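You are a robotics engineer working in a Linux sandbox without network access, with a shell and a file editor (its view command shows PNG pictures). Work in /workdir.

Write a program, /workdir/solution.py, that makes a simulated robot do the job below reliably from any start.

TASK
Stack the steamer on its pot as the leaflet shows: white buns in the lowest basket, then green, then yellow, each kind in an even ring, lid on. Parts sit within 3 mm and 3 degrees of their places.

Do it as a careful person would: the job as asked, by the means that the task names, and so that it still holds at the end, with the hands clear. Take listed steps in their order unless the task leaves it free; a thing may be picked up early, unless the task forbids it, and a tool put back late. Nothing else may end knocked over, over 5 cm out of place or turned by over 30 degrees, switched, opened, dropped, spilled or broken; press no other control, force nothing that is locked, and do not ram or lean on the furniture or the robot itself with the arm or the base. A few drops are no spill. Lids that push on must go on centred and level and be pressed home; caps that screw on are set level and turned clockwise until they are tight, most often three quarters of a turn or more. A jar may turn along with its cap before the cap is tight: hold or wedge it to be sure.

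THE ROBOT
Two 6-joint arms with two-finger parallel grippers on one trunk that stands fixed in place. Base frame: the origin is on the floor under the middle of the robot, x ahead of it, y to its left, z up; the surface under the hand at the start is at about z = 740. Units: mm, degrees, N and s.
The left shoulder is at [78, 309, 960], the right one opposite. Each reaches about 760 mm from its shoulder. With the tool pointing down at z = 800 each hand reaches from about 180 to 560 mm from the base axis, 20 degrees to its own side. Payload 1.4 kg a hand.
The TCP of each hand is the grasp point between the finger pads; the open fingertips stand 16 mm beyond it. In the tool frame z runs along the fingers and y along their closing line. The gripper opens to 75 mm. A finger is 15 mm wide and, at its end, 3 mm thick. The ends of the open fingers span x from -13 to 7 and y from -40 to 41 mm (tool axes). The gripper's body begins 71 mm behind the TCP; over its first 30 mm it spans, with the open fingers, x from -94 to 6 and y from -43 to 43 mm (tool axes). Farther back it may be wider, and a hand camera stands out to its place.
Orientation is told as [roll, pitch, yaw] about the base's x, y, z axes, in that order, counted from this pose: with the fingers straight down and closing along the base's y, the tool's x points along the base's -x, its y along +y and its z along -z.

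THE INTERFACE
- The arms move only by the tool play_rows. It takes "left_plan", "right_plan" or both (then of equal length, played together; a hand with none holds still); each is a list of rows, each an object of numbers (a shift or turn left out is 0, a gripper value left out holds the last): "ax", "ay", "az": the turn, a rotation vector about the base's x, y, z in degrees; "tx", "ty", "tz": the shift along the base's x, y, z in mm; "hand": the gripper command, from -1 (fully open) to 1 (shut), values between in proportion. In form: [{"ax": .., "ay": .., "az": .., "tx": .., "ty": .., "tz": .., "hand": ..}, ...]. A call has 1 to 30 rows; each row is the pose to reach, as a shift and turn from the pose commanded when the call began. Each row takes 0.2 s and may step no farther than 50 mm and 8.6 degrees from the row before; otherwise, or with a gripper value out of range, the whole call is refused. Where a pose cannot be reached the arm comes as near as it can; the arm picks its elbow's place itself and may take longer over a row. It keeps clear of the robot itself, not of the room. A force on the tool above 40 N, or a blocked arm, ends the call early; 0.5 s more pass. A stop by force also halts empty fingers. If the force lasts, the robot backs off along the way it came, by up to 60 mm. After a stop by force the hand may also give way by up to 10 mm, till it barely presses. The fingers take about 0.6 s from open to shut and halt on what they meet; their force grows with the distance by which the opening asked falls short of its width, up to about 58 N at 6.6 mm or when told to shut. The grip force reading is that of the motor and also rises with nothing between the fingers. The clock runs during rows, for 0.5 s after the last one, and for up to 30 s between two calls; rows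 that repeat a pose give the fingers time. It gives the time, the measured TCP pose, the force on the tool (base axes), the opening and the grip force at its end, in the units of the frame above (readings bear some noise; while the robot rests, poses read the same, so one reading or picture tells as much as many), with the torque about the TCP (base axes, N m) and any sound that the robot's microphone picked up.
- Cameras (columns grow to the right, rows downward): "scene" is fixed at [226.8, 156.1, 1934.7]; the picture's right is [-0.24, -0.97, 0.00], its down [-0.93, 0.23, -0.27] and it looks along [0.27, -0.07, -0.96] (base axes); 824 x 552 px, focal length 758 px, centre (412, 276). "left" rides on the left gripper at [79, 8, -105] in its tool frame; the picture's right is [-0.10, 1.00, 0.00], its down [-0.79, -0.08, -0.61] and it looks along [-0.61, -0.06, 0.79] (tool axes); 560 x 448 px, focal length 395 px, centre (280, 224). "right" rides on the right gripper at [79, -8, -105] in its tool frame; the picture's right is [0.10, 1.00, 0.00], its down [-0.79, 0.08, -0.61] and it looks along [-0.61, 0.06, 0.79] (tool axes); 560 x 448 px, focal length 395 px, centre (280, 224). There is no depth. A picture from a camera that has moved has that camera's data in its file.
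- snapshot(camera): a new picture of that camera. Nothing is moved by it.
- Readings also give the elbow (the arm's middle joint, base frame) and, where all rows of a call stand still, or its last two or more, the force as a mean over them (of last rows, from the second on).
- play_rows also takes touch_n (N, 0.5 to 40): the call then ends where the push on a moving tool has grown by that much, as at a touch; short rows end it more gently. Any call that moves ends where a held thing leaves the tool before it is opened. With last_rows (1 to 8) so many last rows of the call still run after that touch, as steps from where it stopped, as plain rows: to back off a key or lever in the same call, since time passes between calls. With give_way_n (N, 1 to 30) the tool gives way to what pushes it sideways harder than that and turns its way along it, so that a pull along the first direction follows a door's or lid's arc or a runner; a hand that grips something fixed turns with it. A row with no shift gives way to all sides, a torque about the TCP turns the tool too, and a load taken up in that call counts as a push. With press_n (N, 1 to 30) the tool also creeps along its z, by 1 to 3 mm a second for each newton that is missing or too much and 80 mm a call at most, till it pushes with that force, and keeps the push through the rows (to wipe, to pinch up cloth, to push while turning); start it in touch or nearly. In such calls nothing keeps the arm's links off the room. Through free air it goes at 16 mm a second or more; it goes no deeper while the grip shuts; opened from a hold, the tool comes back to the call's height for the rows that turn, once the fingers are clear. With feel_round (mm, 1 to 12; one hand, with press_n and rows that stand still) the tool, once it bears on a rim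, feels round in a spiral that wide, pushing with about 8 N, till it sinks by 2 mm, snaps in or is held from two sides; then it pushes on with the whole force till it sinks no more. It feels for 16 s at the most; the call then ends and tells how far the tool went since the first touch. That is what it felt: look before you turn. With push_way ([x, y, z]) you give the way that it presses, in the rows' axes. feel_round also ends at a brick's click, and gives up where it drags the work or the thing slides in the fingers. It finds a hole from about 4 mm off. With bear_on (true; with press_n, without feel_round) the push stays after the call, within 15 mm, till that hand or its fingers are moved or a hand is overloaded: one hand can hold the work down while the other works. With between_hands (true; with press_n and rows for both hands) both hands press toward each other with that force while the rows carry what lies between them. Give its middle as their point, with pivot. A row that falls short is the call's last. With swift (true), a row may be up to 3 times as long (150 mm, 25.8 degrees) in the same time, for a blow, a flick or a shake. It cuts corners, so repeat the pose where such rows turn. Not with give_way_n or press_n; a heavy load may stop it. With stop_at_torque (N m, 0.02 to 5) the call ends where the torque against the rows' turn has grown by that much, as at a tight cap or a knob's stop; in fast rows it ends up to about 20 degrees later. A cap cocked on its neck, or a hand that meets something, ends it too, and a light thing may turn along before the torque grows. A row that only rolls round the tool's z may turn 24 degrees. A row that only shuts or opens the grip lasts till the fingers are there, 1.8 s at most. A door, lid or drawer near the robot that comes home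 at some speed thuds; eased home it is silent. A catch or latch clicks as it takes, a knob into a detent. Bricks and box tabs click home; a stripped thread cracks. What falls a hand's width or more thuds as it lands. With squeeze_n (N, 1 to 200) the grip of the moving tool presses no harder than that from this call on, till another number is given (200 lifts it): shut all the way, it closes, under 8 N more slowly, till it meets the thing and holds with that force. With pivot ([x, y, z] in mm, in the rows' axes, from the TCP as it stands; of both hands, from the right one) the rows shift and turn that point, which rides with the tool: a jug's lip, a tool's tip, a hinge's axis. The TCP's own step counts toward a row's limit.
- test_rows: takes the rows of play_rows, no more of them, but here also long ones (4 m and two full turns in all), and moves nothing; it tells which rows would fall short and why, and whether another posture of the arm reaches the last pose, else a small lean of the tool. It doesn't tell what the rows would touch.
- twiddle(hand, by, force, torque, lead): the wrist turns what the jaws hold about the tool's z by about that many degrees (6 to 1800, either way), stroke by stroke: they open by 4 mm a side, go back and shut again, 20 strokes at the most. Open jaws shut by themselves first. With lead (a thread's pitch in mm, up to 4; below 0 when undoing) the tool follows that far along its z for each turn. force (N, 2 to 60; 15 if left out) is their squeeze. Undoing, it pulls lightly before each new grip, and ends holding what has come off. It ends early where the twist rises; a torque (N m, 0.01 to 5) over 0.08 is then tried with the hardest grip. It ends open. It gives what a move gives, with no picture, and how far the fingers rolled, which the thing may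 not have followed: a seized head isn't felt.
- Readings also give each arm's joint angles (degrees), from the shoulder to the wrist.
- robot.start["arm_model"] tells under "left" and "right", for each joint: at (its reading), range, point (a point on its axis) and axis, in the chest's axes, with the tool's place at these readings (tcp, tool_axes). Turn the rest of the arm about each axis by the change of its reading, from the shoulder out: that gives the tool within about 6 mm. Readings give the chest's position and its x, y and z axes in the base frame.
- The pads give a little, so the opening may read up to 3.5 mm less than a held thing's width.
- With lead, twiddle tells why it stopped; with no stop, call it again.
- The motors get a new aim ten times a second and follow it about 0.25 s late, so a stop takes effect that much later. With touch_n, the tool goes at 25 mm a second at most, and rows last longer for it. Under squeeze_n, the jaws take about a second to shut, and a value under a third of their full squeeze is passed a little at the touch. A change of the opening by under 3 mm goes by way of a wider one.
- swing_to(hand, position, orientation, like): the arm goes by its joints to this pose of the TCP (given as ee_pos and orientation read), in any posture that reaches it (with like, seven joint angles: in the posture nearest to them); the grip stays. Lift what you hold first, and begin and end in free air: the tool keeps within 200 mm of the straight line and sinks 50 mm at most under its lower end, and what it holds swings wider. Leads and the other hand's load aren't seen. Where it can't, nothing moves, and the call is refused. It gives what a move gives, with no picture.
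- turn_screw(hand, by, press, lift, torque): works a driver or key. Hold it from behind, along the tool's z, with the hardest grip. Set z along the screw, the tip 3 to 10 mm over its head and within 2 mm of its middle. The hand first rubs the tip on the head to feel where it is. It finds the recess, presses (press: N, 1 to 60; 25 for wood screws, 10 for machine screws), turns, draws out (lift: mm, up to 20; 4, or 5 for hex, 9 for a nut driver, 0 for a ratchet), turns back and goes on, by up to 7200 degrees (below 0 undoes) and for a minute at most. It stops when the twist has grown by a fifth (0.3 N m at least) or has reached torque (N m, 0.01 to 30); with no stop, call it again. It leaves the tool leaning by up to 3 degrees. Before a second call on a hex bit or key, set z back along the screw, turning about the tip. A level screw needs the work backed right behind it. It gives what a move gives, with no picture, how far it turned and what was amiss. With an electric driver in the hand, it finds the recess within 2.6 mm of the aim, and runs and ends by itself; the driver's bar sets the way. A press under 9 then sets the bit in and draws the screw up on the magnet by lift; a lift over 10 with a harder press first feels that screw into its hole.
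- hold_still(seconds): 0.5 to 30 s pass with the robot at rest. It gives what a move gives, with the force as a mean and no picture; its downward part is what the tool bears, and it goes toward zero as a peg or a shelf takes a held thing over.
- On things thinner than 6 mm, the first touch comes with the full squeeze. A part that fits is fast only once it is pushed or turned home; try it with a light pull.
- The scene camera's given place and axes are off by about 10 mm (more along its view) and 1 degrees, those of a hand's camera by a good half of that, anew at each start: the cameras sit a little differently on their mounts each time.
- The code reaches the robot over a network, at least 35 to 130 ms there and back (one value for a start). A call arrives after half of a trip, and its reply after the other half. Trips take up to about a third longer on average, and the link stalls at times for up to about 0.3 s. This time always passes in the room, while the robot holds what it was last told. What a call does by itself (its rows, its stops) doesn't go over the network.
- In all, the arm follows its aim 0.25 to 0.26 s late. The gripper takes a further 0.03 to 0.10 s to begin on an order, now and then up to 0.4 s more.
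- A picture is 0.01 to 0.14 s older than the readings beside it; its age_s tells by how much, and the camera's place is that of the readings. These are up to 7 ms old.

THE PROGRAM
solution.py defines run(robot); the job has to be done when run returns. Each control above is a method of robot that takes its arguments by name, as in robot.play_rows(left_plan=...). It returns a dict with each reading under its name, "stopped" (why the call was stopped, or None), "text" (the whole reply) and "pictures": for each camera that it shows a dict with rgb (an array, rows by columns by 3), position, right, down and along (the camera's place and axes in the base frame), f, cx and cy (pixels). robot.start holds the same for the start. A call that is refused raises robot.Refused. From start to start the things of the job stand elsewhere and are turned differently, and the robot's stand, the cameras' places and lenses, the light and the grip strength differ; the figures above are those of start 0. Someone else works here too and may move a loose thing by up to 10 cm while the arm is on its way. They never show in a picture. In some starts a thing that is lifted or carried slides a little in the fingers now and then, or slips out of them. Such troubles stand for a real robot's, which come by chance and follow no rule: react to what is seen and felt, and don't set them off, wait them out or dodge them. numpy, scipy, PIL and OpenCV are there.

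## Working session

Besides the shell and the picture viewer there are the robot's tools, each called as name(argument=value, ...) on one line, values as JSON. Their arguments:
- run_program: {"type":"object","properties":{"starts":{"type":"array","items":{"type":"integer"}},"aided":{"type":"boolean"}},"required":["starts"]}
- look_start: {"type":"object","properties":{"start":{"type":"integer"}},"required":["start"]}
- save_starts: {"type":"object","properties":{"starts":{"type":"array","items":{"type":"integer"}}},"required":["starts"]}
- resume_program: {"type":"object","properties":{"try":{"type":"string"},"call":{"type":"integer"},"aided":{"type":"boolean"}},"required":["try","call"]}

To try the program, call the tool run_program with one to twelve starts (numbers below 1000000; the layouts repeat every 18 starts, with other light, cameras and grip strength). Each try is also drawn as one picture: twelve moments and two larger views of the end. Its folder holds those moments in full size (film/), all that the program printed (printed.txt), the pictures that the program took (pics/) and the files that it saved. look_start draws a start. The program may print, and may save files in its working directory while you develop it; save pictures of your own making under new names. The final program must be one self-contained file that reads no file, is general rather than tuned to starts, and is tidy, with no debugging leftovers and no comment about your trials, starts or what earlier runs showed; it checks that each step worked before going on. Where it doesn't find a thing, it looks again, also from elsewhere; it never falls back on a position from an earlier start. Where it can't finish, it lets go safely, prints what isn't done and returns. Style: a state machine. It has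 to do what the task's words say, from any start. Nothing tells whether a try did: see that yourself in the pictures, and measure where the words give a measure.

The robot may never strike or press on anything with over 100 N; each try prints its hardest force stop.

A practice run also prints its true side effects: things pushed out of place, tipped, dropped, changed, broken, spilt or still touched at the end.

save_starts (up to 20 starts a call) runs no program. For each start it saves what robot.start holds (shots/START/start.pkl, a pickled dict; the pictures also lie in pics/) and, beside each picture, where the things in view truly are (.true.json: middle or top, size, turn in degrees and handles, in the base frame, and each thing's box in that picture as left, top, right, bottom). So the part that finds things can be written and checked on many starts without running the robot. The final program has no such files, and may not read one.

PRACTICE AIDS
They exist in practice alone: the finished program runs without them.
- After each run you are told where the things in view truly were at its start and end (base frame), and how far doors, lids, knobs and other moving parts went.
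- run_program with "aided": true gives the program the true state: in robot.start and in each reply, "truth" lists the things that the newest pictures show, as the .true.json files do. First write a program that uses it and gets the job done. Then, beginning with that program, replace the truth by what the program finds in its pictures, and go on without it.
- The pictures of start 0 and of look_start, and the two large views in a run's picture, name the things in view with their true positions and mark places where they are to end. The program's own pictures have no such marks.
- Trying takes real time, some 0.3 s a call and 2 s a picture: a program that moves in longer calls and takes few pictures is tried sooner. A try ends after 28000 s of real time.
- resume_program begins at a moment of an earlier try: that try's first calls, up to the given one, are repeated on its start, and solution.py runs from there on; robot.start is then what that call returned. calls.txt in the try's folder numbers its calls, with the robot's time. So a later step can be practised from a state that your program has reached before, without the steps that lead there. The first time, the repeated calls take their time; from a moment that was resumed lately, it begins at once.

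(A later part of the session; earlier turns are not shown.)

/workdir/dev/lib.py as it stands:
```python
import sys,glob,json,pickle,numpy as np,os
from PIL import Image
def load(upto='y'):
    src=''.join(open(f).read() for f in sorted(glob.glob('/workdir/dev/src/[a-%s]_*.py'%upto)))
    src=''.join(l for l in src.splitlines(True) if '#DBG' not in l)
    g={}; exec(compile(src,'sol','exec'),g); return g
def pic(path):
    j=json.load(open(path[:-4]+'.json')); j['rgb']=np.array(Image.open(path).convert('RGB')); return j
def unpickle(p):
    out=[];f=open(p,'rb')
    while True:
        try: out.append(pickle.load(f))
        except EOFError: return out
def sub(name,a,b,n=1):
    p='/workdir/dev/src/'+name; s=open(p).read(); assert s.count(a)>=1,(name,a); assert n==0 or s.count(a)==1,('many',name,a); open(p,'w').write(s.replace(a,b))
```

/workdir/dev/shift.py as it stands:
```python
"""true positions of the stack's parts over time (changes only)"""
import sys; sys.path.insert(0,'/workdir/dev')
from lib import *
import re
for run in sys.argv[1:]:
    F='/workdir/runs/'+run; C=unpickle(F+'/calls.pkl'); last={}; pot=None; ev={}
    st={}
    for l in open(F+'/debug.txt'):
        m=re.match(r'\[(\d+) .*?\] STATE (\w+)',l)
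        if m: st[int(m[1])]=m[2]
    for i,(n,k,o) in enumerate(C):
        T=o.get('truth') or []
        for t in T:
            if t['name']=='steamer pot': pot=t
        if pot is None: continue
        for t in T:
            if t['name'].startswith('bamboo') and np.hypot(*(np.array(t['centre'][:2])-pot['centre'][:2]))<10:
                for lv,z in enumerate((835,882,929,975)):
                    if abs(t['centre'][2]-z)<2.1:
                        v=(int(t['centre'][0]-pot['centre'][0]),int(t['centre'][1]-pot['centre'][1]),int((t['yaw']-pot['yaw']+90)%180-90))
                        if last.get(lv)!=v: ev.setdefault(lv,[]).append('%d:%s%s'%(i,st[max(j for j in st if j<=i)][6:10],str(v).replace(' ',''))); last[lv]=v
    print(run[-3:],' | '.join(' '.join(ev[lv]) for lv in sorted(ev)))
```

```bash
cd /workdir; python3 dev/shift.py $(cd runs; ls -d 027_*) | cut -c1-700 | head -50; awk -F'[][ ]' '$2>=796 && $2<=831' runs/027_start221/debug.txt | cut -c1-330 | head -50
```

```text
218 50:(0,0,-1) 203:e(0,-1,-1) | 276:(1,-1,-1) 277:(-1,0,-1) 278:(0,0,-1) | 440:(0,-1,-1) 442:(1,-1,-1) 443:(0,-1,-1) 602:(1,0,-1) 604:(1,1,-1) 607:e(0,1,0)
220 49:(1,1,0) 50:(1,1,-1) 53:e(0,1,0) 304:(1,0,-1) | 305:(1,-1,0) 307:e(0,-1,0) 308:e(0,0,0) 461:e(1,1,0) 621:(1,0,0) | 622:(2,0,0) 623:(1,0,0) 707:e(1,1,0)
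221 51:(0,-1,0) 52:(-1,0,-1) 53:(-1,1,-1) 57:e(-1,0,-1) 86:e(-1,1,-1) 187:e(0,1,1) 626:(0,0,0) 654:e(0,1,0) 825:e(-1,0,-1) | 627:(0,-1,0) 630:(0,0,-1) 654:e(0,2,-1) 746:e(0,1,-1) 825:e(-3,0,-3) 827:buns(-2,0,-3) 1076:(-2,1,-3) 1105:(-2,0,-3) 1107:(0,-1,-4) 1466:(-1,-1,-4) | 1076:(-1,1,0) 1081:e(-1,1,1) 1108:(0,-2,0) 1111:(1,-2,0) 1424:(0,-2,0) 1443:(-1,-1,0) 1455:(-1,-2,0) 1457:(0,-2,0) 1458:(-1,-2,0) 1465:(-1,-2,1)
223 54:(1,-1,-1) 56:(0,-1,-1) 57:(0,0,-1) 58:(0,0,0) 59:e(-1,0,0) 293:(0,-1,-1) | 294:(1,-1,0) 297:(0,-1,0) 298:e(1,-1,0) | 617:(1,-2,0) 809:(0,-2,0) 819:(0,-2,1) 823:(0,-1,1) 847:(-1,-1,1) 855:(0,-1,1)
224 48:(0,-1,0) 51:(-1,0,-1) 52:e(-1,-1,0) 111:e(0,-1,0) | 258:(0,0,0) 259:(-1,0,-1) 690:(-1,0,0) | 660:(0,-1,0) 661:(-1,0,0) 663:(-2,0,0) 691:(0,-1,0) 694:(-1,0,0) 695:(0,0,0)
228 48:(0,-1,0) 52:e(1,-1,0) 53:e(1,0,0) 137:e(1,-1,0) 138:e(0,-1,0) | 342:(1,-2,0) 344:(0,-1,0) | 580:(1,0,0) 581:(0,0,0) 586:e(1,-1,0) 845:(0,-1,0) 864:(0,-2,0) 865:(0,-1,0) 876:(0,-2,0)
229 136:(0,-1,0) 137:(-1,0,0) 342:(-1,0,-1) | 343:(0,0,-1) 345:(-1,0,-1) 347:(-1,-1,-1) 363:(-2,0,-1) 375:(0,-1,0) 376:(0,-1,-1) 423:e(-1,-1,-1) | 566:(0,0,-1) 569:e(0,-1,-1)
231 51:(0,-1,0) 52:(0,-1,-1) 53:(-1,-1,-1) 131:e(-1,0,0) 313:(0,-1,-1) 317:(-1,-1,-1) 628:(0,-1,-1) | 314:(0,-1,-1) 315:(-1,-1,-1) 317:(-2,0,-1) 318:(-1,0,-1) 320:e(-1,-1,-1) 509:(0,1,-1) 512:(-1,1,-1) 628:(0,1,-1) 636:(-1,0,-1) 637:(0,0,-1) | 510:(0,1,-1) 511:(-1,1,-1) 512:(-1,0,-1) 627:(-1,-1,-1) 628:(0,0,-1) 636:(0,-1,0)
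232 51:(0,-1,-1) 52:(-1,-1,-1) 53:(0,-1,-1) 56:e(-1,0,-1) 163:e(-1,1,-1) 341:e(-1,0,-1) 385:e(-1,0,0) 766:e(-1,1,0) | 443:(-1,-1,0) 446:(0,0,-1) 539:e(0,-1,0) 589:e(-1,0,0) 745:e(-2,0,0) 766:e(-1,2,0) 1208:(-1,1,0) 1209:(-1,2,0) 1210:(-1,1,0) | 994:(-1,0,-1) 995:e(0,0,-1) 996:e(-1,0,-1) 1208:(0,0,-1) 1211:(-1,0,-1)
233 51:(0,-1,0) 52:(-1,-1,0) 251:(0,-1,-1) | 252:(1,-1,0) 257:e(-1,0,-1) 258:e(-1,0,0) 444:e(-1,0,-1) 487:(0,0,0) | 488:(1,1,0) 489:(0,1,0) 490:(-1,1,0) 491:(0,1,0) 606:(0,0,0)
242 50:(-1,0,0) 52:(-1,0,-1) 53:(0,0,-1) 111:e(-1,0,0) 198:e(-1,0,-1) 373:(0,0,-1) | 374:(0,-1,-1) 377:(1,-1,-1) 379:e(0,-1,-1) 644:(1,-1,0) 682:e(0,0,-1) | 645:(2,0,0) 647:(1,0,0) 648:(0,0,0) 682:e(-1,1,-2) 831:(-1,0,-2) 834:(0,0,-2)
250 48:(0,-1,-1) 49:(0,0,-1) 50:(-1,0,-1) 133:e(0,-1,-2) | 334:(0,-2,0) 335:(-1,0,-1) 336:(0,0,-1) 569:(0,-1,-1) 651:e(-1,-1,-1) | 570:(0,-1,-1) 573:(-1,-1,-1) 575:e(0,-1,-1) 651:e(-1,-1,-1) 772:(-1,-2,0)
[796 1253 71]  look left [446.  68. 989.] (60 -15 -12) jump [ 0.1 -0.1  0.1] [-0.  -0.1 -0. ] bbgg
[796 1253 71]    truth ('b', [483.0, 34.0, 909.0, -92.0], [0.4, -4.9, -0.8], -0.4) ('g', [452.0, 58.0, 879.0, -114.0], [0.8, -5.2, -0.8]) ('g', [451.0, 11.0, 879.0, -34.0], [0.5, -5.3, -0.3])
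[796 1253 71]   pot basket 1 expected [-0.1 -1.8 -1.5] found [-0.1 -1.7 -1.5] yaw -2.4 True
[796 1253 71] CHECK green [[-0.4, 1.1, 0.1], [-0.2, -1.1, 0.5]]
[796 1253 71] STATE choose
[796 1253 72] CHOSEN left green [ 355.9 -314.7  756.3] tool (-36 56 0) in tool [0.5 0.  6. ] goal [496.3  64.1 878.2] None
[796 1253 72] STATE approach
[797 1256 72]   route score -4.2
[800 1264 72]  look left [ 349. -312.  805.] (-35 56 -0) jump [-1.1 -0.5 -0. ] [-0.  -0.  -0.1] gyg
[800 1264 72] STATE take
[801 1266 72]   slide [  2.8   1.1 -22.4] [ 0.4  0.2 -0.4] err [-1.8  2.  -2.5] lag [ 3.9 -1.2 -2.3]
[802 1268 72]   slide [  0.9   0.1 -11.8] [-0.1  0.1  0. ] err [-1.2  2.8 -0.6] lag [ 4.3 -1.8 -1.6]
[803 1269 72]   slide [ 0.3 -0.6 -7.2] [-0.2  0.  -0.1] err [0.2 1.2 1.2] lag [ 3.2 -0.7 -2.6]
[804 1270 72]   slide [-0.5  0.2 -0.7] [ 0.  -0.   0.3] err [0.2 1.3 1.3] lag [ 2.7 -0.6 -3.5]
[805 1272 72]   slide [-0.6  0.2 -0.8] [ 0.  -0.   0.3] err [-0.9  2.4 -1.9] lag [ 3.2 -1.6 -1.1]
[806 1273 72]   slide [-0.2  0.3  1.5] [0.1 0.  0.2] err [-1.   2.4 -0.1] lag [ 3.2 -1.3 -1.4]
[807 1274 72]   slide [ 0.1 -0.1  0.2] [-0. -0. -0.] err [-1.   2.4 -0.1] lag [ 3.2 -1.3 -1.2]
[808 1276 72]   slide [ 0.1 -0.1  0.2] [-0. -0. -0.] err [-0.3  1.2  1.8] lag [ 2.6 -0.2 -3. ]
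[809 1277 72]   slide [-0.2  0.3 -1.2] [ 0.1 -0.   0. ] err [-0.2  1.1 -0.1] lag [ 2.3  0.1 -2.2]
[810 1278 72]   slide [-0.2  0.2  0.2] [ 0.1 -0.   0. ] err [-0.5  2.3 -2.2] lag [ 2.3 -0.9  0. ]
[810 1278 72]   before grip [ 351.7 -309.5  758. ] (-36 55 0) w 51.0 0.1 F [0.2, -2.6, -0.1] lag [ 2.3 -0.9  0. ] [-0.5  2.3 -2.2]
[811 1278 72]   between [-1.  -0.2 -0.2] 0.8 1.0 False
[812 1280 72]   slide [-1.9 -1.4  0.7] [-0.2 -0.2 -0.3] err [-1.6  1.8 -0.4] lag [ 1.7 -1.7  0.5]
[812 1280 72]   outright [ 350.5 -310.   758.3] (-36 55 -0) w 51.0 0.1 F [1.7, -2.8, -0.6] lag [ 1.7 -1.7  0.5] 21.8
[813 1282 72]   gripped [ 350.6 -309.9  758.3] (-36 55 -0) w 31.7 11.1 F [1.0, -2.5, -0.6] lag [ 1.6 -1.8  0.5] ('held', [356.3, -314.1, 756.4])
[814 1284 72]   slide [-0.1  1.3 40. ] [-0.  0.  0.] err [-1.7  2.8 -6.6] lag [ 3.  -3.8  6.9]
[814 1284 72] STATE carry
[814 1284 72]   set-down yaw 75.0 clear 0.7 tool (39 55 -0)
[814 1284 73]   low green 507 [ 861 1022 1017 1013 1011 1011 1013 1017  977] [861 824 820 800 800 909 965 969 973]
[817 1292 73]   hold green [-2.4 -0.   6.8] fit [-2.8 -0.1  6.3] 0.89 0.62
[817 1292 73]  look left [489.  59. 934.] (39 55 -1) jump [-0.2 -1.3 -0.4] [-0.  -0.2 -0.1] b
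[817 1292 73]    truth ('b', [483.0, 34.0, 909.0, -92.0], [0.4, -4.9, -0.8], -0.4)
[817 1292 73] STATE set_down
[818 1293 73]   slide [  1.4   0.8 -26.6] [0.4 0.1 0.6] err [-0.9 -0.7  0.2] lag [ 2.4  0.8 -1.2]
[819 1294 73]   slide [  0.8   0.5 -18.7] [ 0.  -0.2 -0. ] err [-0.1 -0.2  1.8] lag [ 2.6  1.  -3.1]
[820 1295 73]   slide [ 0.1  0.2 -9.8] [-0.1 -0.  -0.2] err [ 1.7  0.6 -0.1] lag [ 0.9  0.5 -2.9]
[821 1296 73]   slide [-1.2 -0.4  0.1] [-0.1  0.2  0. ] err [ 0.6  0.6 -0.3] lag [ 0.8  0.1 -2.7]
[822 1297 73]   slide [-0.4 -0.4  0.2] [-0.1  0.2 -0.1] err [ 0.8  1.5 -0.3] lag [ 0.1 -1.2 -2.5]
[823 1298 73]   slide [-0.6 -1.   0.2] [-0.1  0.  -0.1] err [ 0.5  0.7 -0.4] lag [-0.1 -1.5 -2.2]
[824 1299 73]   slide [-0.4 -0.5  0.2] [-0.1  0.1 -0. ] err [ 0.1 -0.1 -0.3] lag [-0.1 -1.2 -2.1]
[824 1299 73]   set down [490.6  59.4 880.3] (39 56 -0) w 31.7 11.3 F [-1.7, 1.6, 0.2] lag [-0.1 -1.2 -2.1] [ 0.1 -0.  -0.3] ('held', [496.0, 63.8, 878.9])
[824 1299 73] STATE release
[825 1300 73]   released [492.7  57.8 881.4] (41 56 -2) w 39.9 0.1 F [1.0, -1.8, 0.2] lag [-2.2  0.4 -3. ] ('held', [498.1, 62.1, 880.0])
[826 1301 73]   slide [-2.1  1.7 11.1] [0.6 0.7 0. ] err [-0.6  0.1 -6.5] lag [-1.5  0.4  3.5]
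[827 1303 73]   slide [ 0.8  0.2 47.5] [-0.2 -0.2  0.2] err [-3.   0.7  2.4] lag [ 1.5 -0.4  0.8]
[827 1303 73] STATE check_buns
[830 1308 73]  look left [447.  68. 988.] (60 -15 -12) jump [1.2 0.4 0.2] [-0.1 -0.1  0.3] bbggg
[830 1308 73]    truth ('b', [481.0, 33.0, 909.0, -94.0], [2.2, -4.0, -0.8], 1.6) ('g', [449.0, 11.0, 879.0, -36.0], [1.8, -4.6, -0.3]) ('g', [450.0, 59.0, 879.0, -117.0], [2.1, -4.8, -0.8]) ('g', [496.0, 70.0, 879.0, -115.0], [1.7, -5.2, -0.7])
[830 1308 73]   pot basket 1 expected [-0.1 -1.7 -1.5] found [ 2.  -1.3 -1.2] yaw -2.4 True
[830 1308 73] CHECK green [[-1.7, -0.4, 0.5], [-1.9, 2.5, 0.1], [0.6, 0.6, 0.1]]
```

```bash
cd /workdir; cat > dev/push.py <<'EOF'
import sys,re,numpy as np
np.set_printoptions(precision=1,suppress=True,linewidth=220)
num=lambda s:np.array([float(x) for x in re.findall(r'-?\d+\.?\d*',s)])
rows=[]
for run in sys.argv[1:]:
    cur={}; lastpot=None
    for l in open('/workdir/runs/'+run+'/debug.txt'):
        if not l.startswith('['): continue
        call=int(l[1:].split()[0]); r=l.split('] ',1)[1]
        if r.startswith('CHOSEN'):
            cur=dict(kind=r.split()[2],frm=num(r.split('tool')[0]),goal=num(r.split('goal')[1])[:3])
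        elif 'set-down yaw' in r: v=num(r.split('clear')[1]); cur['clear']=v[0]
        elif r.startswith('  set down'): v=num(r); cur['p']=v[:3]; cur['t']=v[3:6]; cur['F']=v[8:11]; cur['lag']=v[11:14]; cur['err']=v[14:17]; cur['held']=v[17:20]
        elif r.startswith('  released'): v=num(r); cur['p2']=v[:3]; cur['t2']=v[3:6]; cur['call']=call
        elif r.startswith('  pot '):
            e=num(r.split('expected')[1].split('found')[0]); f=r.split('found')[1].split('yaw')[0]
            if 'None' in f: continue
            f=num(f)
            if r.strip().endswith('True') and 'p' in cur:
                cur['push']=lastpot[:2]-f[:2]; cur['run']=run[-3:]; rows.append(cur); cur={}
            lastpot=f
print(len(rows))
P=np.array([np.hypot(*r['push']) for r in rows]); C=np.array([r['clear'] for r in rows]); L=np.array([r['t'][1] for r in rows]); Z=np.array([r['err'][2] for r in rows])
for a,b in ((-9,0.5),(0.5,1),(1,1.5),(1.5,2.5),(2.5,4),(4,99)):
    m=(C>=a)&(C<b); print('clear',a,b,m.sum(),(P[m]>0.8).sum(),(P[m]>1.3).sum())
for a,b in ((-99,0),(0,12),(12,22),(22,37),(37,47),(47,99)):
    m=(L>=a)&(L<b); print('lean',a,b,m.sum(),(P[m]>0.8).sum(),(P[m]>1.3).sum())
for a,b in ((-99,-.5),(-.5,0),(0,.5),(.5,9)):
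    m=(Z>=a)&(Z<b); print('z',a,b,m.sum(),(P[m]>0.8).sum(),(P[m]>1.3).sum())
for r,p in zip(rows,P):
    if p>0.9: print(r['run'],r['call'],r['kind'][0],'re' if np.hypot(*(r['frm']-r['goal'])[:2])<20 else '  ','clear',r['clear'],'tool',r['t'],'lag',r['lag'],'zerr',r['err'][2],'drift',r['p2']-r['p'],r['t2']-r['t'],'push',r['push'])
EOF
python3 dev/push.py $(cd runs; ls -d 027_*) | head -60
```

```text
280
clear -9 0.5 1 1 0
clear 0.5 1 5 4 3
clear 1 1.5 10 2 1
clear 1.5 2.5 37 4 1
clear 2.5 4 117 2 1
clear 4 99 110 0 0
lean -99 0 8 0 0
lean 0 12 65 3 1
lean 12 22 36 5 3
lean 22 37 52 2 1
lean 37 47 78 0 0
lean 47 99 41 3 1
z -99 -0.5 60 1 0
z -0.5 0 112 7 5
z 0 0.5 82 4 1
z 0.5 9 26 1 0
220 461 g    clear 1.9 tool [-81.   5.   7.] lag [ 0.7  0.5 -4. ] zerr 0.4 drift [ 0.2  0.  -0.8] [0. 0. 0.] push [1.  0.8]
220 707 y    clear 1.9 tool [-90.  25.  -0.] lag [ 1.4  0.1 -2.4] zerr 0.6 drift [ 0.1 -0.2  0.1] [0. 0. 0.] push [1.  0.6]
221 187 w    clear 2.5 tool [45. 53.  0.] lag [ 1.1  0.4 -3.8] zerr -0.1 drift [ 0.9 -0.8  0.2] [ 0.  0. -0.] push [0.9 0.7]
221 654 g    clear 0.8 tool [-33.  15.  -0.] lag [ 3.7 -1.4 -3.1] zerr -0.1 drift [ 0.5 -1.2 -0.1] [0. 0. 0.] push [0.5 1.6]
221 825 g    clear 0.7 tool [39. 56. -0.] lag [-0.1 -1.2 -2.1] zerr -0.3 drift [ 2.1 -1.6  1.1] [ 2.  0. -2.] push [-2.1 -0.4]
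228 138 w    clear 1.8 tool [12. 10. -7.] lag [ 0.2  0.2 -3.1] zerr 0.2 drift [ 0.6 -0.2 -0.8] [0. 0. 0.] push [-0.7 -0.7]
231 131 w    clear 1.3 tool [39. 15.  0.] lag [ 0.8 -1.8 -1.4] zerr -0.2 drift [ 0.6 -0.6 -0.1] [0. 0. 0.] push [-0.9  0.8]
232 745 g re clear 1.1 tool [-42.  11.   7.] lag [1.8 0.6 4.7] zerr -0.3 drift [ 0.1 -0.2  0.2] [0. 0. 0.] push [-1.4  0.2]
232 766 g re clear 1.7 tool [-39.  15.  -7.] lag [1.6 0.6 0.1] zerr -0.5 drift [ 1.2 -1.   1.2] [0. 1. 0.] push [1.  1.7]
242 111 w    clear 3.6 tool [48. 15.  7.] lag [-4.6 -0.1 -3.7] zerr 0.4 drift [-3.   0.8 -2.2] [0. 0. 0.] push [-1.6  0.3]
242 682 y    clear 0.8 tool [ 6. 25.  0.] lag [ 0.8 -0.4  2. ] zerr -0.1 drift [ 0.5 -0.1  0.1] [0. 0. 0.] push [-1.6  1.2]
250 133 w    clear -0.1 tool [27. 15.  0.] lag [ 0.1  0.4 -0.4] zerr -0.8 drift [ 0.6  0.8 -0.3] [0. 0. 0.] push [ 0.6 -0.9]
```

```bash
cd /workdir; cat dev/src/e_hand.py; grep -n "BASKET_RIM\b.*=\|FOOT\b.*=\|POT_RIM.*=" dev/src/a_head.py
```

```text
# ---------------------------------------------------------------- the hands

class Trouble(Exception):
    """A step did not go as planned."""


def finger_points(width):
    """Points on the outside of both fingers, in the tool's frame."""
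    z = np.array([16, 11, 5, -2, -9, -15, -21, -27, -33, -39, -46, -58.0])
    near = np.interp(-z, [-16, 11, 46, 58], [2.6, 7.5, 21.5, 24])
    far = np.interp(-z, [-16, 29, 35, 45], [-8, -47.5, -57.5, -81])
    rows = [np.c_[6 + share * (far - 6), width / 2 + near + share * (1.2 - 0.45 * near), z]
            for share in (0, 0.33, 0.66, 1)]
    half = np.vstack(rows + [np.c_[far, np.full(len(z), width / 2), z][:8]])
    return np.vstack([half, half * [1, -1, 1]])


def rim_points(radius, height, count=24):
    return radius * heading(np.arange(count) * 360.0 / count) + height * UP


def silhouette(kind):
    """Points whose hull is a part, about its middle."""
    if kind in OUTLINES:
        return np.vstack([rim_points(radius, height - BUN_MIDDLE, 12) for radius, height in OUTLINES[kind][::2]])
    points = np.vstack([rim_points(BASKET_RIM[1], height) for height in (0, FOOT - MIDDLES[kind])]
                       + [rim_points(BASKET_RIM[0], -MIDDLES[kind])])
    return np.vstack([points, rim_points(24, LID_HEIGHT - LID_EDGE, 8)]) if kind == "lid" else points


class Hold:
    """A part in a hand: its middle and the axes that are to be level when it is set down, in the tool's frame.

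    A tipped bun may not come quite upright with these; tip is its own axis among them.
    """

    def __init__(self, kind, middle, axes, tip, doubted):
        self.kind, self.middle, self.axes, self.tip, self.doubted = kind, middle, axes, tip, doubted
        self.cov, self.held_up = np.diag([1.1, 0.5, 1.1]) ** 2, False

    def points(self):
        return self.middle + silhouette(self.kind) @ (self.axes @ tilt_to(self.tip)).T

    def measure(self, view):
        """Updates the hold from a view posed in the tool's frame; returns whether the part showed."""
        return self._measure_bun(view) if self.kind in OUTLINES else self._measure_round(view)

    def _measure_bun(self, view):
        fit = find_held_bun(view, self.kind, self.middle, self.axes @ self.tip)
        dbg('  hold', self.kind, self.middle.round(1), 'fit', fit.origin.round(1), round(fit.support, 2), round(fit.seen, 2))  #DBG
        if fit.support < 0.55 or fit.seen < 0.25:
            return False
        sight, change = fit.origin - view.position, fit.origin - self.middle
        noise = (np.linalg.inv(fit.information[:3, :3] + 1e-3 * np.eye(3)) + np.outer(sight, sight) * 0.025 ** 2
                 + 0.3 * np.eye(3))
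        if change @ np.linalg.solve(self.cov + noise, change) > 9:
            self.cov = self.cov + np.diag([25.0, 0.5, 25.0])
        gain = self.cov @ np.linalg.inv(self.cov + noise)
        self.middle, self.cov = self.middle + gain @ change, self.cov - gain @ self.cov + 0.1 * np.eye(3)
        return True

    def _measure_round(self, view):
        fit = find_held(view, self.kind, self.middle, self.axes[:, 2])
        dbg('  hold', self.kind, self.middle.round(1), 'fit', fit.origin.round(1), 'tilt', np.degrees(fit.axis - self.axes[:, 2]).round(1), round(fit.support, 2), round(fit.seen, 2))  #DBG
        if fit.support < 0.66:
            return False
        level = tilt_to(fit.axis)
        yaw, before = YAW_FINDERS[self.kind](view, fit), bearing(self.axes[:, 0] @ level)
        dbg('  hold yaw', None if yaw is None else round(wrap(yaw - before, 180), 1))  #DBG
        self.middle = fit.origin
        self.axes = level @ about(2, before + (0 if yaw is None else wrap(yaw - before, 180)))
        return True


class Hand:
    """One arm with its gripper and its camera."""

    def __init__(self, robot, name, belief):
        start = robot.start
        self.robot, self.name, self.hold = robot, name, None
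        self.greys, self.solids, self.unreached = [], [], []
        self.kinematics = Kinematics(start["arm_model"][name], np.array(start["chest position"]))
        self._note(start)
        self.commanded = self.read
        self.model = ArmModel(self.kinematics, belief, self.angles)
        view = View(start["pictures"][name])
        self.given_mount = (view.position - self.read[0]) @ self.read[1], self.read[1].T @ view.axes
        self.mount, self.mount_support = self.given_mount, 0.0
        self.calibrate(start["pictures"][name])

    def _note(self, reply):
        orientation = Rotation.from_euler("xyz", reply[self.name + "_orientation"], degrees=True)
        self.read = np.array(reply[self.name + "_ee_pos"]), orientation.as_matrix() @ TOOL_DOWN
        self.width = reply[self.name + "_gripper_width"]

    @property
    def angles(self):
        return self.kinematics.angles(*self.read)[0]

    @property
    def pose(self):
        return self.model.tool(self.angles)

    @property
    def parking(self):
        swing, *rest = PARKING
        return self.posture(np.sign(self.kinematics.base[1]) * swing, *rest)

    def posture(self, swing, radius, z, lean):
        position = self.kinematics.base * [1, 1, 0] + radius * heading(swing) + z * UP
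        return self.kinematics.angles(position, tool_axes(swing, lean))[0]

    def make_room_for(self, other):
        """Notes the solids that stand for both arms' bases and for the other arm where it parks."""
        links = other.kinematics.chain(other.parking)[0]
        self.solids = [(hand.kinematics.base, -99, 75, 1030, 0) for hand in (self, other)]
        self.solids += [(links[index], -99, radius, 1400, 0) for index, radius in ((1, 65), (2, 70), (4, 95))]

    def calibrate(self, picture):
        """Learns the table's grey and, from the fingers, how the camera sits."""
        view = View(picture)
        self.greys.append(view.grey)
        if self.mount_support < 0.9:
            view.position, view.axes = self.given_mount
            position, axes, support = fit_mount(view, self.width)
            if support > max(self.mount_support, 0.5):
                self.mount, self.mount_support = (position, axes), support

    def view(self, calibrating=False):
        """A new picture, with the hand masked out."""
        picture = self.robot.snapshot(camera=self.name)["pictures"][self.name]
        if calibrating:
            self.calibrate(picture)
        view = View(picture, np.median(self.greys, axis=0))
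        axes = view.axes @ self.given_mount[1].T
        self.read = view.position - axes @ self.given_mount[0], axes
        self.model.arrive(self.angles)
        view.position, view.axes = self.mount
        view.hide(*hand_hulls(self.width))
        self.aim(view)
        return view

    def camera(self, angles, errors=None):
        position, axes = self.model.tool(angles, errors)
        return position + axes @ self.mount[0], axes @ self.mount[1]

    def aim(self, view):
        view.position, view.axes = self.camera(self.angles)

    def take_hold(self, thing, upright):
        """Notes how a thing lies in the fingers that have just shut on it, and what is to be upright of it."""
        position, axes = self.pose
        middle = (thing.middle - position) @ axes
        own = axes.T @ tilt_to(upright) @ about(2, thing.yaw)
        middle[1] = {"basket": np.sign(middle[1]) * (BASKET_RIM[1] - 3.2),
                     "lid": (LID_EDGE - LID_BAR) * own[1, 2]}.get(thing.kind, 6 * own[1, 2])
        self.hold = Hold(thing.kind, middle, own, thing.axis @ axes @ own, thing.doubted or thing.tipped)

    def holds(self):
        return self.width > (20 if self.hold.kind in OUTLINES else 1.5)

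    def see_hold(self, view):
        """Measures the held part in a view and masks it out; returns whether it showed."""
        view.position, view.axes = self.mount
        shown = self.hold.measure(view)
        view.hide(self.hold.points())
        self.aim(view)
        return shown

    def body(self, angles, widths, hold=None):
        """Balls that cover the hand at these openings, the forearm and a held part, with the robot's solids."""
        balls = [(x, y, -86, 16) for x in (-9, -44, -79) for y in (-34, 0, 34)]
        balls += [(*corner, 3) for corner in product((-94, 6), (-43, 43), (-71, -101))]
        balls += [(-44, 0, -125, 40), (-44, 0, -166, 48)]
        position, axes = self.given_mount
        camera = position + axes @ [0, 2, -13]
        balls += [(*camera, 12.5)] + [(*camera + axes @ corner, 3) for corner in product((-8.5, 8.5), repeat=3)]
        balls += [(*camera + share * ([-44, 0, -140] - camera), 7) for share in (0.16, 0.27, 0.38, 0.49)]
        points = np.vstack([finger_points(width) for width in np.ravel(widths)] + ([hold.points()] if hold else []))
        balls = np.vstack([np.pad(points, ((0, 0), (0, 1))), balls])
        links, axes = self.model.links(angles)
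        _, elbow, end, wrist, tcp = np.moveaxis(links, -2, 0)
        motor = 40 * np.cross(unit(wrist - end), heading(angles[..., 0] + 90))
        arm = np.stack([end, end + 0.3 * (elbow - end), end + 0.6 * (elbow - end), wrist + motor,
                        (wrist + end) / 2 + motor], -2)
        points = tcp[..., None, :] + balls[:, :3] @ np.swapaxes(axes, -1, -2)
        return np.concatenate([points, arm], -2), np.r_[balls[:, 3], 52, 45, 45, 46, 46], self.solids

    def play(self, positions, axes, **options):
        """Plays poses as the arm reads them and lets it come to rest; returns False where the call was cut short."""
        rests = int(np.interp(self.kinematics.angles(positions[-1], axes[-1])[0][2], (30, 70), (3, 1)))
        positions, axes = (np.concatenate([poses, poses[[-1] * rests]]) for poses in (positions, axes))
        for first in range(0, len(positions), 30):
            part = slice(first, first + 30)
            shifts = np.c_[positions[part] - self.commanded[0], rotvec_of(axes[part] @ self.commanded[1].T)]
            rows = [dict(zip(("tx", "ty", "tz", "ax", "ay", "az"), row)) for row in shifts.tolist()]
            reply = self.robot.play_rows(**{self.name + "_plan": rows}, **options)
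            self._note(reply)
            self.commanded = positions[part][-1], axes[part][-1]
            if reply["stopped"] or "out of reach" in reply["text"]:
                dbg('CUT', self.name, reply["stopped"], [l for l in reply["text"].splitlines() if 'reach' in l], self.lag())  #DBG
                self.commanded = self.read
                return False
            if self.lag() > 25 or "leant on" in reply["text"]:
                dbg('CUT lag', self.lag(), "leant on" in reply["text"])  #DBG
                return False
        return True

    def lag(self):
        return np.linalg.norm(self.commanded[0] - self.read[0])

    def follow(self, path):
        """Moves along a list of joint readings, gently at both ends."""
        points, axes = self.kinematics.chain(path)
        turns = np.linalg.norm(rotvec_of(axes[1:] @ np.swapaxes(axes[:-1], 1, 2)), axis=1)
        steps = np.max([np.linalg.norm(np.diff(points[:, -1], axis=0), axis=1) / 36, turns / 7.5,
                        abs(np.diff(path[:, 2])) / np.interp(path[1:, 2], (15, 60), (3, 7))], axis=0)
        length = np.r_[0, np.cumsum(steps + 1e-6)]
        speeds = np.ones(int(length[-1]) + 3)
        speeds[[0, 1, -2, -1]] *= 0.4, 0.8, 0.7, 0.3
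        marks = np.cumsum(speeds) / speeds.sum() * length[-1]
        points, axes = self.kinematics.chain(np.stack([np.interp(marks, length, joint) for joint in path.T], -1))
        if not self.play(points[:, -1], axes):
            return False
        # In free air the tool trails its command only by the joints' friction.
        lag, twist = self.commanded[0] - self.read[0], rotvec_of(self.commanded[1] @ self.read[1].T)
        self.commanded = self.read[0] + np.clip(lag, -8, 8), turn(np.clip(twist, -2, 2)) @ self.read[1]
        return True

    def back_off(self, path):
        """Goes some way back along a path on which the arm was stopped."""
        reached = np.argmin(abs(path - self.angles).sum(1))
        self.unreached.append(path[-1])
        self.follow(np.vstack([self.kinematics.angles(*self.commanded)[0], path[:reached + 1][::-1][:15]]))

    def slide(self, position, axes, step=15.0, gain=1.0, outright=False, **options):
        """Moves the tool straight by what separates it from a true pose, as far as the arm reaches.

        A pose commanded outright makes no allowance for the joints' friction.
        """
        points, goal = self.kinematics.chain(self.model.solve(position, axes)[0])
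        start = self.commanded if outright else self.read
        shift, twist = gain * (points[-1] - start[0]), gain * rotvec_of(goal @ start[1].T)
        # With the elbow nearly straight, a command that reaches too far or too short throws the tool up or down.
        spare = max(self.kinematics.angles(points[-1], goal)[1], 1.6)
        short = self.kinematics.angles(self.commanded[0] + shift, turn(twist) @ self.commanded[1])[1] - spare
        leeway = 0.3 * max(spare - 5, 0)
        shift += (short - np.clip(short, -leeway, leeway)) * unit(points[2] - points[0])

        def poses(shares):
            return self.commanded[0] + shares[:, None] * shift, turn(shares[:, None] * twist) @ self.commanded[1]

        shares = np.linspace(0, 1, 41)
        share = shares[self.kinematics.reaches(*poses(shares))].max(initial=0)
        if share < 1: dbg('  SHORT', share)  #DBG
        count = int(share * max(np.linalg.norm(shift) / step, np.linalg.norm(twist) / 4)) + 1
        played = share > 0 and self.play(*poses(share * np.arange(1, count + 1) / count), **options)
        dbg('  slide', np.round(shift, 1), np.round(twist, 1), 'err', np.round(self.pose[0] - position, 1), 'lag', np.round(self.commanded[0] - self.read[0], 1))  #DBG
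        return played

    def settle(self, position, axes, across=0.6, up=1.0, tries=6, point=np.zeros(3)):
        """Corrects the arm's friction till a point of the tool is in place; returns what is left."""
        for attempt in range(tries):
            free = self.slide(position, axes, gain=0.7 if attempt else 1.0)
            now = self.pose
            error = now[0] + now[1] @ point - position - axes @ point
            if (np.hypot(*error[:2]) < across and abs(error[2]) < up) or self.lag() > 12 or not free:
                break
        return error

    def grip(self, width, **options):
        row = {"hand": float(np.clip(1 - width / 37.5, -1, 1))}
        self._note(self.robot.play_rows(**{self.name + "_plan": [row]}, **options))
22:POT_HEIGHT, POT_RIM = 75.0, (63.5, 81.0)
23:BASKET_HEIGHT, BASKET_RIM = 54.0, (64.0, 70.0)
31:FOOT, BASKET_DEPTH, BEVEL = 7.0, 43.0, 0.8
```

```bash
cd /workdir; cat dev/src/c_parts.py | sed -n 1,229p; sed -n 15,50p dev/src/a_head.py; grep -c turned runs/027_*/debug.txt | head -12
```

```text
# ---------------------------------------------------------------- fingers, handles and slats

def fit_shape(view, shape, start, spread, reaches, polarity=1):
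    """Fits numbers that give edge pixels and their normals; returns them with the share of edges found."""
    values, nudges = np.array(start, float), np.eye(len(start)) * 1e-2
    prior = 1 / np.square(spread)
    for reach in reaches:
        pixels, normals = shape(values)
        jacobian = np.stack([((shape(values + nudge)[0] - pixels) * normals).sum(1) for nudge in nudges], 1) / 1e-2
        offsets, quality = colour_edge(view, pixels, normals, reach, polarity)
        step = np.zeros(len(values))
        for scale in np.geomspace(max(reach / 2, 1.0), max(reach / 5, 0.6), 4):
            weight = quality / (1 + ((offsets - jacobian @ step) / scale) ** 2) ** 2 / (2 * scale ** 2)
            step = np.linalg.solve(jacobian.T @ (jacobian * weight[:, None]) + np.diag(prior),
                                   jacobian.T @ (weight * offsets) - prior * (values - start))
        values = values + step
    return values, float(np.mean(quality * (abs(offsets - jacobian @ step) < 1.3)))


def along(corners, counts):
    """Points spread over the sides of an open polygon, with each side's direction."""
    shares = [np.arange(1, count + 1)[:, None] / (count + 1) for count in counts]
    sides = np.diff(corners, axis=0)
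    points = np.vstack([corner + share * side for corner, share, side in zip(corners, shares, sides)])
    return points, np.repeat(unit(sides), counts, axis=0)


def finger_edges(width):
    halves = [along(FINGER_EDGE * [1, side, 1] + [0, side * width / 2, 0], (10, 8, 2, 4, 8)) for side in (1, -1)]
    return np.vstack([halves[0][0], halves[1][0]]), np.vstack([halves[0][1], -halves[1][1]])


def fit_mount(view, width):
    """A camera's true place and axes on its hand, from a view posed in the tool's frame."""
    points, directions = finger_edges(width)

    def shape(values):
        moved = [view.project(p @ turn(values[3:]).T + values[:3]) for p in (points, points + 0.01 * directions)]
        return moved[0], unit(moved[1] - moved[0])[:, ::-1] * [-1, 1]

    normals, light = shape(np.zeros(6))[1], view.light
    wide, deep = np.arange(-18, 18.1, 0.9), np.arange(-15, 15.1, 2.5)
    shifts = np.stack(np.meshgrid(wide, wide, deep), -1).reshape(-1, 3) @ view.axes.T
    pixels = view.project(points + shifts[:, None])
    contrast = np.tanh(2 * (view.sample(light, pixels + 3 * normals) - view.sample(light, pixels - 3 * normals)))
    start = np.r_[shifts[np.argmax(contrast.sum(1))], 0, 0, 0]
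    values, support = fit_shape(view, shape, start, (5, 5, 5, 0.4, 0.4, 0.4), (7, 4, 3, 2, 2))
    return (view.position - values[:3]) @ turn(values[3:]), turn(values[3:]).T @ view.axes, support


def hand_hulls(width):
    """Convex sets of tool points that cover what a hand's camera sees of the hand."""
    waist = [(6, 7.5, -11), (6, 0, -11), (-30, 0, -11)]
    root = [(6, 22, -46), (6, 0, -46), (-45, 0, -29), (-45, 12, -35), (6, 26, -75), (6, 0, -75)]
    fingers = [np.vstack([part, waist]) * [1, side, 1] + [0, side * width / 2, 0]
               for part in (FINGER_EDGE[2:5], root) for side in (1, -1)]
    body = np.array([(x, y, z) for x, z in ((-62, -32), (-62, -85), (6, -85)) for y in (-90, 90)], float)
    return fingers + [body]


def tube_edges(view, points, directions, radius):
    """Both edges of a tube in the picture, with their outward normals."""
    outward = unit(np.cross(directions, points - view.position))
    points, outward = np.vstack([points, points]), np.vstack([outward, -outward])
    pixels = view.project(points + radius * outward)
    return pixels, unit(view.project(points + (radius + 0.1) * outward) - pixels)


def tube_contrast(view, points, directions, radius):
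    """How much darker than its surroundings a tube is just inside both its edges, up to 1."""
    pixels, normals = tube_edges(view, points, directions, radius)
    outside, inside = (view.sample(view.light, pixels + side * normals) for side in (2.0, -2.0))
    return np.tanh((outside - inside) / 0.12).reshape(2, -1).min(0)


def handles(yaw, start, reach, half, corner):
    """The middle lines of the pot's two U-shaped handles, from the middle of its rim, with their directions."""
    bends = np.arange(15, 90, 15.0)
    points = np.vstack([np.linspace([start, half, 0], [reach - corner, half, 0], 6),
                        [reach - corner, half - corner, 0] + corner * heading(90 - bends),
                        np.linspace([reach, half - corner, 0], [reach, 0, 0], 4)[:-1]])
    ways = heading(-np.r_[np.zeros(6), bends, np.full(3, 90.0)])
    points, ways = (np.vstack([v * [x, y, 1] for x in (1, -1) for y in (1, -1)]) @ about(2, yaw).T
                    for v in (points, ways))
    return points - POT_HANDLE_DROP * UP, ways


def pot_yaw(view, fit):
    """Heading of the line through the pot's handles, or None where they do not show."""
    def placed(yaw):
        line, ways = handles(yaw, **POT_HANDLE)
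        points = fit.origin + line
        over_rim = view.on_plane(view.project(points), fit.origin[2]) - fit.origin
        return points, ways, view.sees(points) & (np.linalg.norm(over_rim, axis=1) > POT_RIM[1] + 5)

    def outlined(yaw):
        points, ways, shown = placed(yaw)
        return (tube_contrast(view, points, ways, POT_HANDLE_TUBE) * shown).sum()

    yaw = max(np.arange(0, 180, 1.0), key=outlined)
    shown = placed(yaw)[2]
    if outlined(yaw) < 6.0 or shown.sum() < 20:
        return None

    def shape(values):
        points, ways, _ = placed(values[0])
        return tube_edges(view, points[shown], ways[shown], values[1])

    values, support = fit_shape(view, shape, (yaw, POT_HANDLE_TUBE), (2.0, 0.2), (3, 2, 2))
    return values[0] if support > 0.5 else None


def pot_under(view, middle, height, expected):
    """The pot's (x, y, heading) from the middle of a rim some height over its own, or None where no handle shows."""
    def placed(values):
        line, ways = handles(values[2], **POT_HANDLE)
        return line + [values[0], values[1], -height], ways

    line, eye = placed(expected)[0], view.position - middle
    shares = (np.linspace(0, -height, 12) - line[0, 2]) / (eye[2] - line[0, 2])
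    passing = np.linalg.norm((line + np.multiply.outer(shares, eye - line))[..., :2], axis=-1)
    shown = (passing.min(0) > BASKET_RIM[1] + 8) & (passing[-1] > POT_RIM[1] + 7) & view.sees(middle + line)
    if shown.sum() < 18:
        return None

    def shape(values):
        points, ways = placed(values)
        return tube_edges(view, middle + points[shown], ways[shown], values[3])

    for x, y in sorted(product((-5, -2.5, 0, 2.5, 5), repeat=2), key=np.linalg.norm):
        start = np.r_[expected + [x, y, 0], POT_HANDLE_TUBE]
        values, support = fit_shape(view, shape, start, (3, 3, 2, 0.2), (5, 3, 2, 2))
        if support > 0.8:
            return values[:3]
    return None


def pattern(view, fit, depth, shows):
    """Places on a disc that lies some depth under a rim, and the fine detail of their colours.

    shows picks places, given a function that tells how far from the axis their sight lines pass a height.
    """
    steps = np.arange(-56, 56.1, 0.8)
    grid = np.stack(np.broadcast_arrays(steps[None], steps[:, None], -depth), -1)
    level = tilt_to(fit.axis)
    points, eye = fit.origin + grid @ level.T, (view.position - fit.origin) @ level

    def passing(height):
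        return np.linalg.norm((grid + (eye - grid) * (height + depth) / (eye[2] + depth))[..., :2], axis=-1)

    shown = view.sees(points) & shows(passing)
    values = view.sample(view.colours, view.project(points)) * shown[..., None]
    smooth, weight = (cv2.GaussianBlur(image.astype(np.float32), (0, 0), 10) for image in (values, shown))
    return grid[shown], (values - smooth / (weight[..., None] + 1e-6))[shown].T


def across_stripes(places, detail):
    """The heading across parallel stripes, and the share of the detail that they make up."""
    def striped(yaw):
        across = places @ heading(yaw) + 60
        low, part = across.astype(int), across % 1
        sums, counts = (np.bincount(low, w * (1 - part), 122) + np.bincount(low + 1, w * part, 122)
                        for w in (detail, 1.0))
        return (sums ** 2 / (counts + 3)).sum() / (detail ** 2).sum()

    yaw = max(np.arange(0, 180, 3.0), key=striped)
    near = np.arange(-3, 3.1, 0.5)
    yaw += max(near, key=lambda step: striped(yaw + step))
    curve = np.polyfit(near / 2, [striped(yaw + step) for step in near / 2], 2)
    return yaw + float(np.clip(-curve[1] / (2 * min(curve[0], -1e-9)), -1, 1)), curve[2]


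def slat_yaw(view, fit):
    """Heading across a basket's slats, or None where they do not show."""
    places, (light, _, _) = pattern(view, fit, BASKET_DEPTH,
                                    lambda passing: (passing(-BASKET_DEPTH) < 52) & (passing(0) < 60))
    if len(places) < 3500:
        return None
    yaw, share = across_stripes(places, np.tanh(light / 0.3))
    return yaw if share > 0.6 else None


def weave_yaw(view, fit):
    """Heading across the lid's handle, from the diagonals of its weave, or None where there is no weave."""
    places, (light, _, yellow) = pattern(view, fit, WEAVE_DEPTH, lambda passing: (passing(-WEAVE_DEPTH) < 56) & (
        np.min([passing(height) for height in (0, 12, 26)], axis=0) > 26))
    if len(places) < 2000 or light.std() > 0.13:
        return None
    yaw, share = across_stripes(places, yellow)
    wave = abs(np.mean(yellow * np.exp(2j * np.pi * (places @ heading(yaw)) / WEAVE_PERIOD))) / yellow.std()
    return yaw - WEAVE_ANGLE if share > 0.3 and wave > 0.36 else None


YAW_FINDERS = {"pot": pot_yaw, "basket": slat_yaw, "lid": weave_yaw}


def fit_held(view, kind, middle, axis):
    """Fits the rim and the wall's lower edge of a basket or lid that is near the camera and partly out of view."""
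    count, (inner, outer) = 120, BASKET_RIM
    # Radius, height, the side that shows (1 toward the camera, -1 away, 0 both) and the edge's polarity.
    rings = np.array([(inner, 0, 0, 1), (outer, -BEVEL, 1, -1), (outer - BEVEL / 2, -BEVEL / 2, -1, 0),
                      (outer, FOOT + BEVEL - MIDDLES[kind], 1, 0)])

    def contour(fit):
        return [np.concatenate(parts) for parts in zip(*(circle(view, fit, *ring[:2], count) for ring in rings))]

    points, (side, polarity) = contour(Fit(middle, axis))[0], np.repeat(rings[:, 2:], count, axis=0).T
    radial = np.cross(np.cross(axis, points - middle), axis)
    facing = (unit(radial) * unit(view.position - points)).sum(1) - 0.05
    used = (facing * side >= 0) & ((points - view.position) @ view.axes[:, 2] > 20)
    return fit_edges(view, Fit(middle, axis), lambda fit: [part[used] for part in contour(fit)],
                     lambda pixels, normals, reach: colour_edge(view, pixels, normals, reach, polarity[used]),
                     (14, 10, 6, 4, 3, 2.5), (2.0, 0.7 if kind == "basket" else 2.0, 2.0), 2.0)


def find_held(view, kind, middle, axis):
    """The best fit of a held basket or lid, in the tool's frame, where it may have slid or swung in the pads."""
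    first = Fit(middle, axis)
    best, chance = fit_held(view, kind, middle, axis), np.random.default_rng(0)
    for attempt in range(360):
        if best.support > np.interp(attempt, (0, 30, 60, 240), (0.9, 0.88, 0.8, 0.72)):
            break
        base, size = [(best, 1.0), (best, 3.0), (first, 3.0 + attempt / 60)][attempt % 3]
        swung = turn(chance.normal(size=3) * size * [1.3 if kind == "lid" else 0.2, 1, 0])
        start = PADS + swung @ (base.origin - PADS) + chance.normal(size=3) * size * [0.9, 0, 0.9]
        best = max(best, fit_held(view, kind, start, swung @ base.axis), key=lambda fit: fit.support)
    return best
UP = np.array([0.0, 0.0, 1.0])
TOOL_DOWN = np.diag([-1.0, 1.0, -1.0])
HANDS = ("left", "right")

# The parts. Outlines are (radius, height) pairs.
TABLE_Z = 740.0
TRAY_FLOOR = 4.0
POT_HEIGHT, POT_RIM = 75.0, (63.5, 81.0)
BASKET_HEIGHT, BASKET_RIM = 54.0, (64.0, 70.0)
BUN_OUTLINE = np.array([(11.1, 0), (13.8, 1.5), (15.6, 4), (16.6, 7), (16.8, 10), (16.1, 13.5),
                        (14.5, 17), (11.9, 20.6), (8.6, 23.8), (3.3, 28.7)], float)
DUMPLING_OUTLINE = np.array([(13, 0), (14.5, 2), (15.4, 7), (15.4, 25), (3, 30)], float)
OUTLINES = {"white": BUN_OUTLINE, "green": BUN_OUTLINE, "yellow": DUMPLING_OUTLINE}
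BUN_MIDDLE, FILLING_RADIUS = 13.0, 11.5
TIPPED_TILTS = {"white": (54.0, 99.0, 134.0), "green": (54.0, 99.0, 134.0), "yellow": (92.0, 158.0)}
TRAY_SIDE, TRAY_HEIGHT = 300.0, 12.0
FOOT, BASKET_DEPTH, BEVEL = 7.0, 43.0, 0.8
LID_EDGE, LID_BAR, LID_HEIGHT = 24.0, 45.5, 51.0
WEAVE_DEPTH, WEAVE_PERIOD, WEAVE_ANGLE = 2.0, 25.75, 45.0
POT_HANDLE_DROP, POT_HANDLE_TUBE = 17.2, 4.2
POT_HANDLE = dict(start=80.0, reach=108.2, half=27.9, corner=14.2)
WAISTS = {"white": 10.0, "green": 10.0, "yellow": 15.0}
RIMS = {"pot": POT_RIM, "basket": BASKET_RIM, "lid": BASKET_RIM}
MIDDLES = {"pot": POT_HEIGHT, "basket": BASKET_HEIGHT, "lid": LID_EDGE, **dict.fromkeys(OUTLINES, BUN_MIDDLE)}

# The leaflet: each basket's kind of bun, their number and their ring's radius.
LAYERS = (("white", 5, 38.2), ("green", 5, 38.2), ("yellow", 4, 34.8))

# The robot. A finger's edge is (x, thickness, z) in the tool's frame.
FINGER_EDGE = np.array([(6.1, 21.5, -45.8), (5.7, 7.5, -11.2), (6.0, 2.4, 16.1), (4.8, 0, 16),
                        (-7.9, 0, 15.8), (-45, 1.6, -29.1)])
PADS = np.array([-2.0, 0.0, 7.0])
LINK_MASSES = (1.2, 1.0, 0.5, 0.9)
ELBOW_RANGE = (6.0, 140.0)
PARKING = (36.0, 220.0, 1000.0, -3.0)
TRUNK_FRONT, TRUNK_SIDE, ROOM_SIDE = 70.0, 170.0, 660.0
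runs/027_start218/debug.txt:0
runs/027_start220/debug.txt:0
runs/027_start221/debug.txt:0
runs/027_start223/debug.txt:0
runs/027_start224/debug.txt:0
runs/027_start228/debug.txt:0
runs/027_start229/debug.txt:0
runs/027_start231/debug.txt:0
runs/027_start232/debug.txt:0
runs/027_start233/debug.txt:0
runs/027_start242/debug.txt:0
runs/027_start250/debug.txt:0
```

```bash
cd /workdir; cat > dev/drift.py <<'EOF'
import sys,re,numpy as np
np.set_printoptions(precision=1,suppress=True,linewidth=220)
num=lambda s:np.array([float(x) for x in re.findall(r'-?\d+\.?\d*',s)])
R=[]
for run in sys.argv[1:]:
    L=[l.split('] ',1)[1] for l in open('/workdir/runs/'+run+'/debug.txt') if l.startswith('[')]
    for i,r in enumerate(L):
        if r.startswith('CHOSEN'): kind=r.split()[2]
        if r.startswith('  set down') and kind in('white','green','yellow') and num(r)[2]>810 and L[i+2].startswith('  released'):
            v=num(r); w=num(L[i+2]); y=np.radians(v[3]); c=np.array([-np.sin(y),np.cos(y),0])
            s=[x for x in L[i+3:i+7] if x.startswith('  slide')]
            e=num(s[0].split('err')[1])[:3]
            R.append((kind=='yellow',v[6],w[6],(w[:3]-v[:3])@c,e@c,e[2]))
R=np.array(R)
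for m in (R[:,0]==0,R[:,0]==1):
    print(m.sum(),'gripped',np.percentile(R[m,1],[0,50,100]),'open',np.percentile(R[m,2],[0,50,100]),'drift',np.percentile(abs(R[m,3]),[50,80,95,99]),'lift',np.percentile(abs(R[m,4]),[50,80,95,99]),np.percentile(R[m,5],[5,50,95]))
EOF
python3 dev/drift.py $(cd runs; ls -d 027_*); for r in runs/027_*; do echo -n "$r takes $(grep -c CHOSEN $r/debug.txt) "; grep TROUBLE $r/debug.txt | cut -d']' -f2 | sort | uniq -c | tr -s ' ' | tr '\n' ';' | sed 's/TROUBLE//g'; echo; done | cut -c1-260
```

```text
214 gripped [31.  32.1 32.7] open [39.2 40.1 44.2] drift [0.3 0.7 1.2 2.5] lift [0.8 1.5 2.5 3.1] [-8.7 -5.2 -1.7]
67 gripped [29.3 29.9 30.6] open [39.4 39.9 40.6] drift [0.2 0.3 0.7 1. ] lift [0.4 0.9 1.4 2.5] [-6.2 -3.1  0.9]
runs/027_start218 takes 25  1  the part does not sit true on the stack ;
runs/027_start220 takes 34  1  a bun was not where it had been seen ; 1  the part is not in the hand ;
runs/027_start221 takes 55  4  a bun was not where it had been seen ; 2  the part does not sit true on the stack ;
runs/027_start223 takes 33  2  the part does not sit true on the stack ; 1  the part was not where it had been seen ;
runs/027_start224 takes 39  1  a bun was not where it had been seen ; 1  the part does not sit true on the stack ;
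runs/027_start228 takes 32  2  a bun was not where it had been seen ; 2  the part does not sit true on the stack ; 1  the part was not where it had been seen ;
runs/027_start229 takes 27  1  a bun was not where it had been seen ; 1  the part does not sit true on the stack ;
runs/027_start231 takes 27 
runs/027_start232 takes 48  1  a bun was not where it had been seen ; 1  the part does not sit true on the stack ;
runs/027_start233 takes 24 
runs/027_start242 takes 32  2  a bun was not where it had been seen ; 1  the arm was stopped on its way ;
runs/027_start250 takes 33  1  the part does not sit true on the stack ;
```

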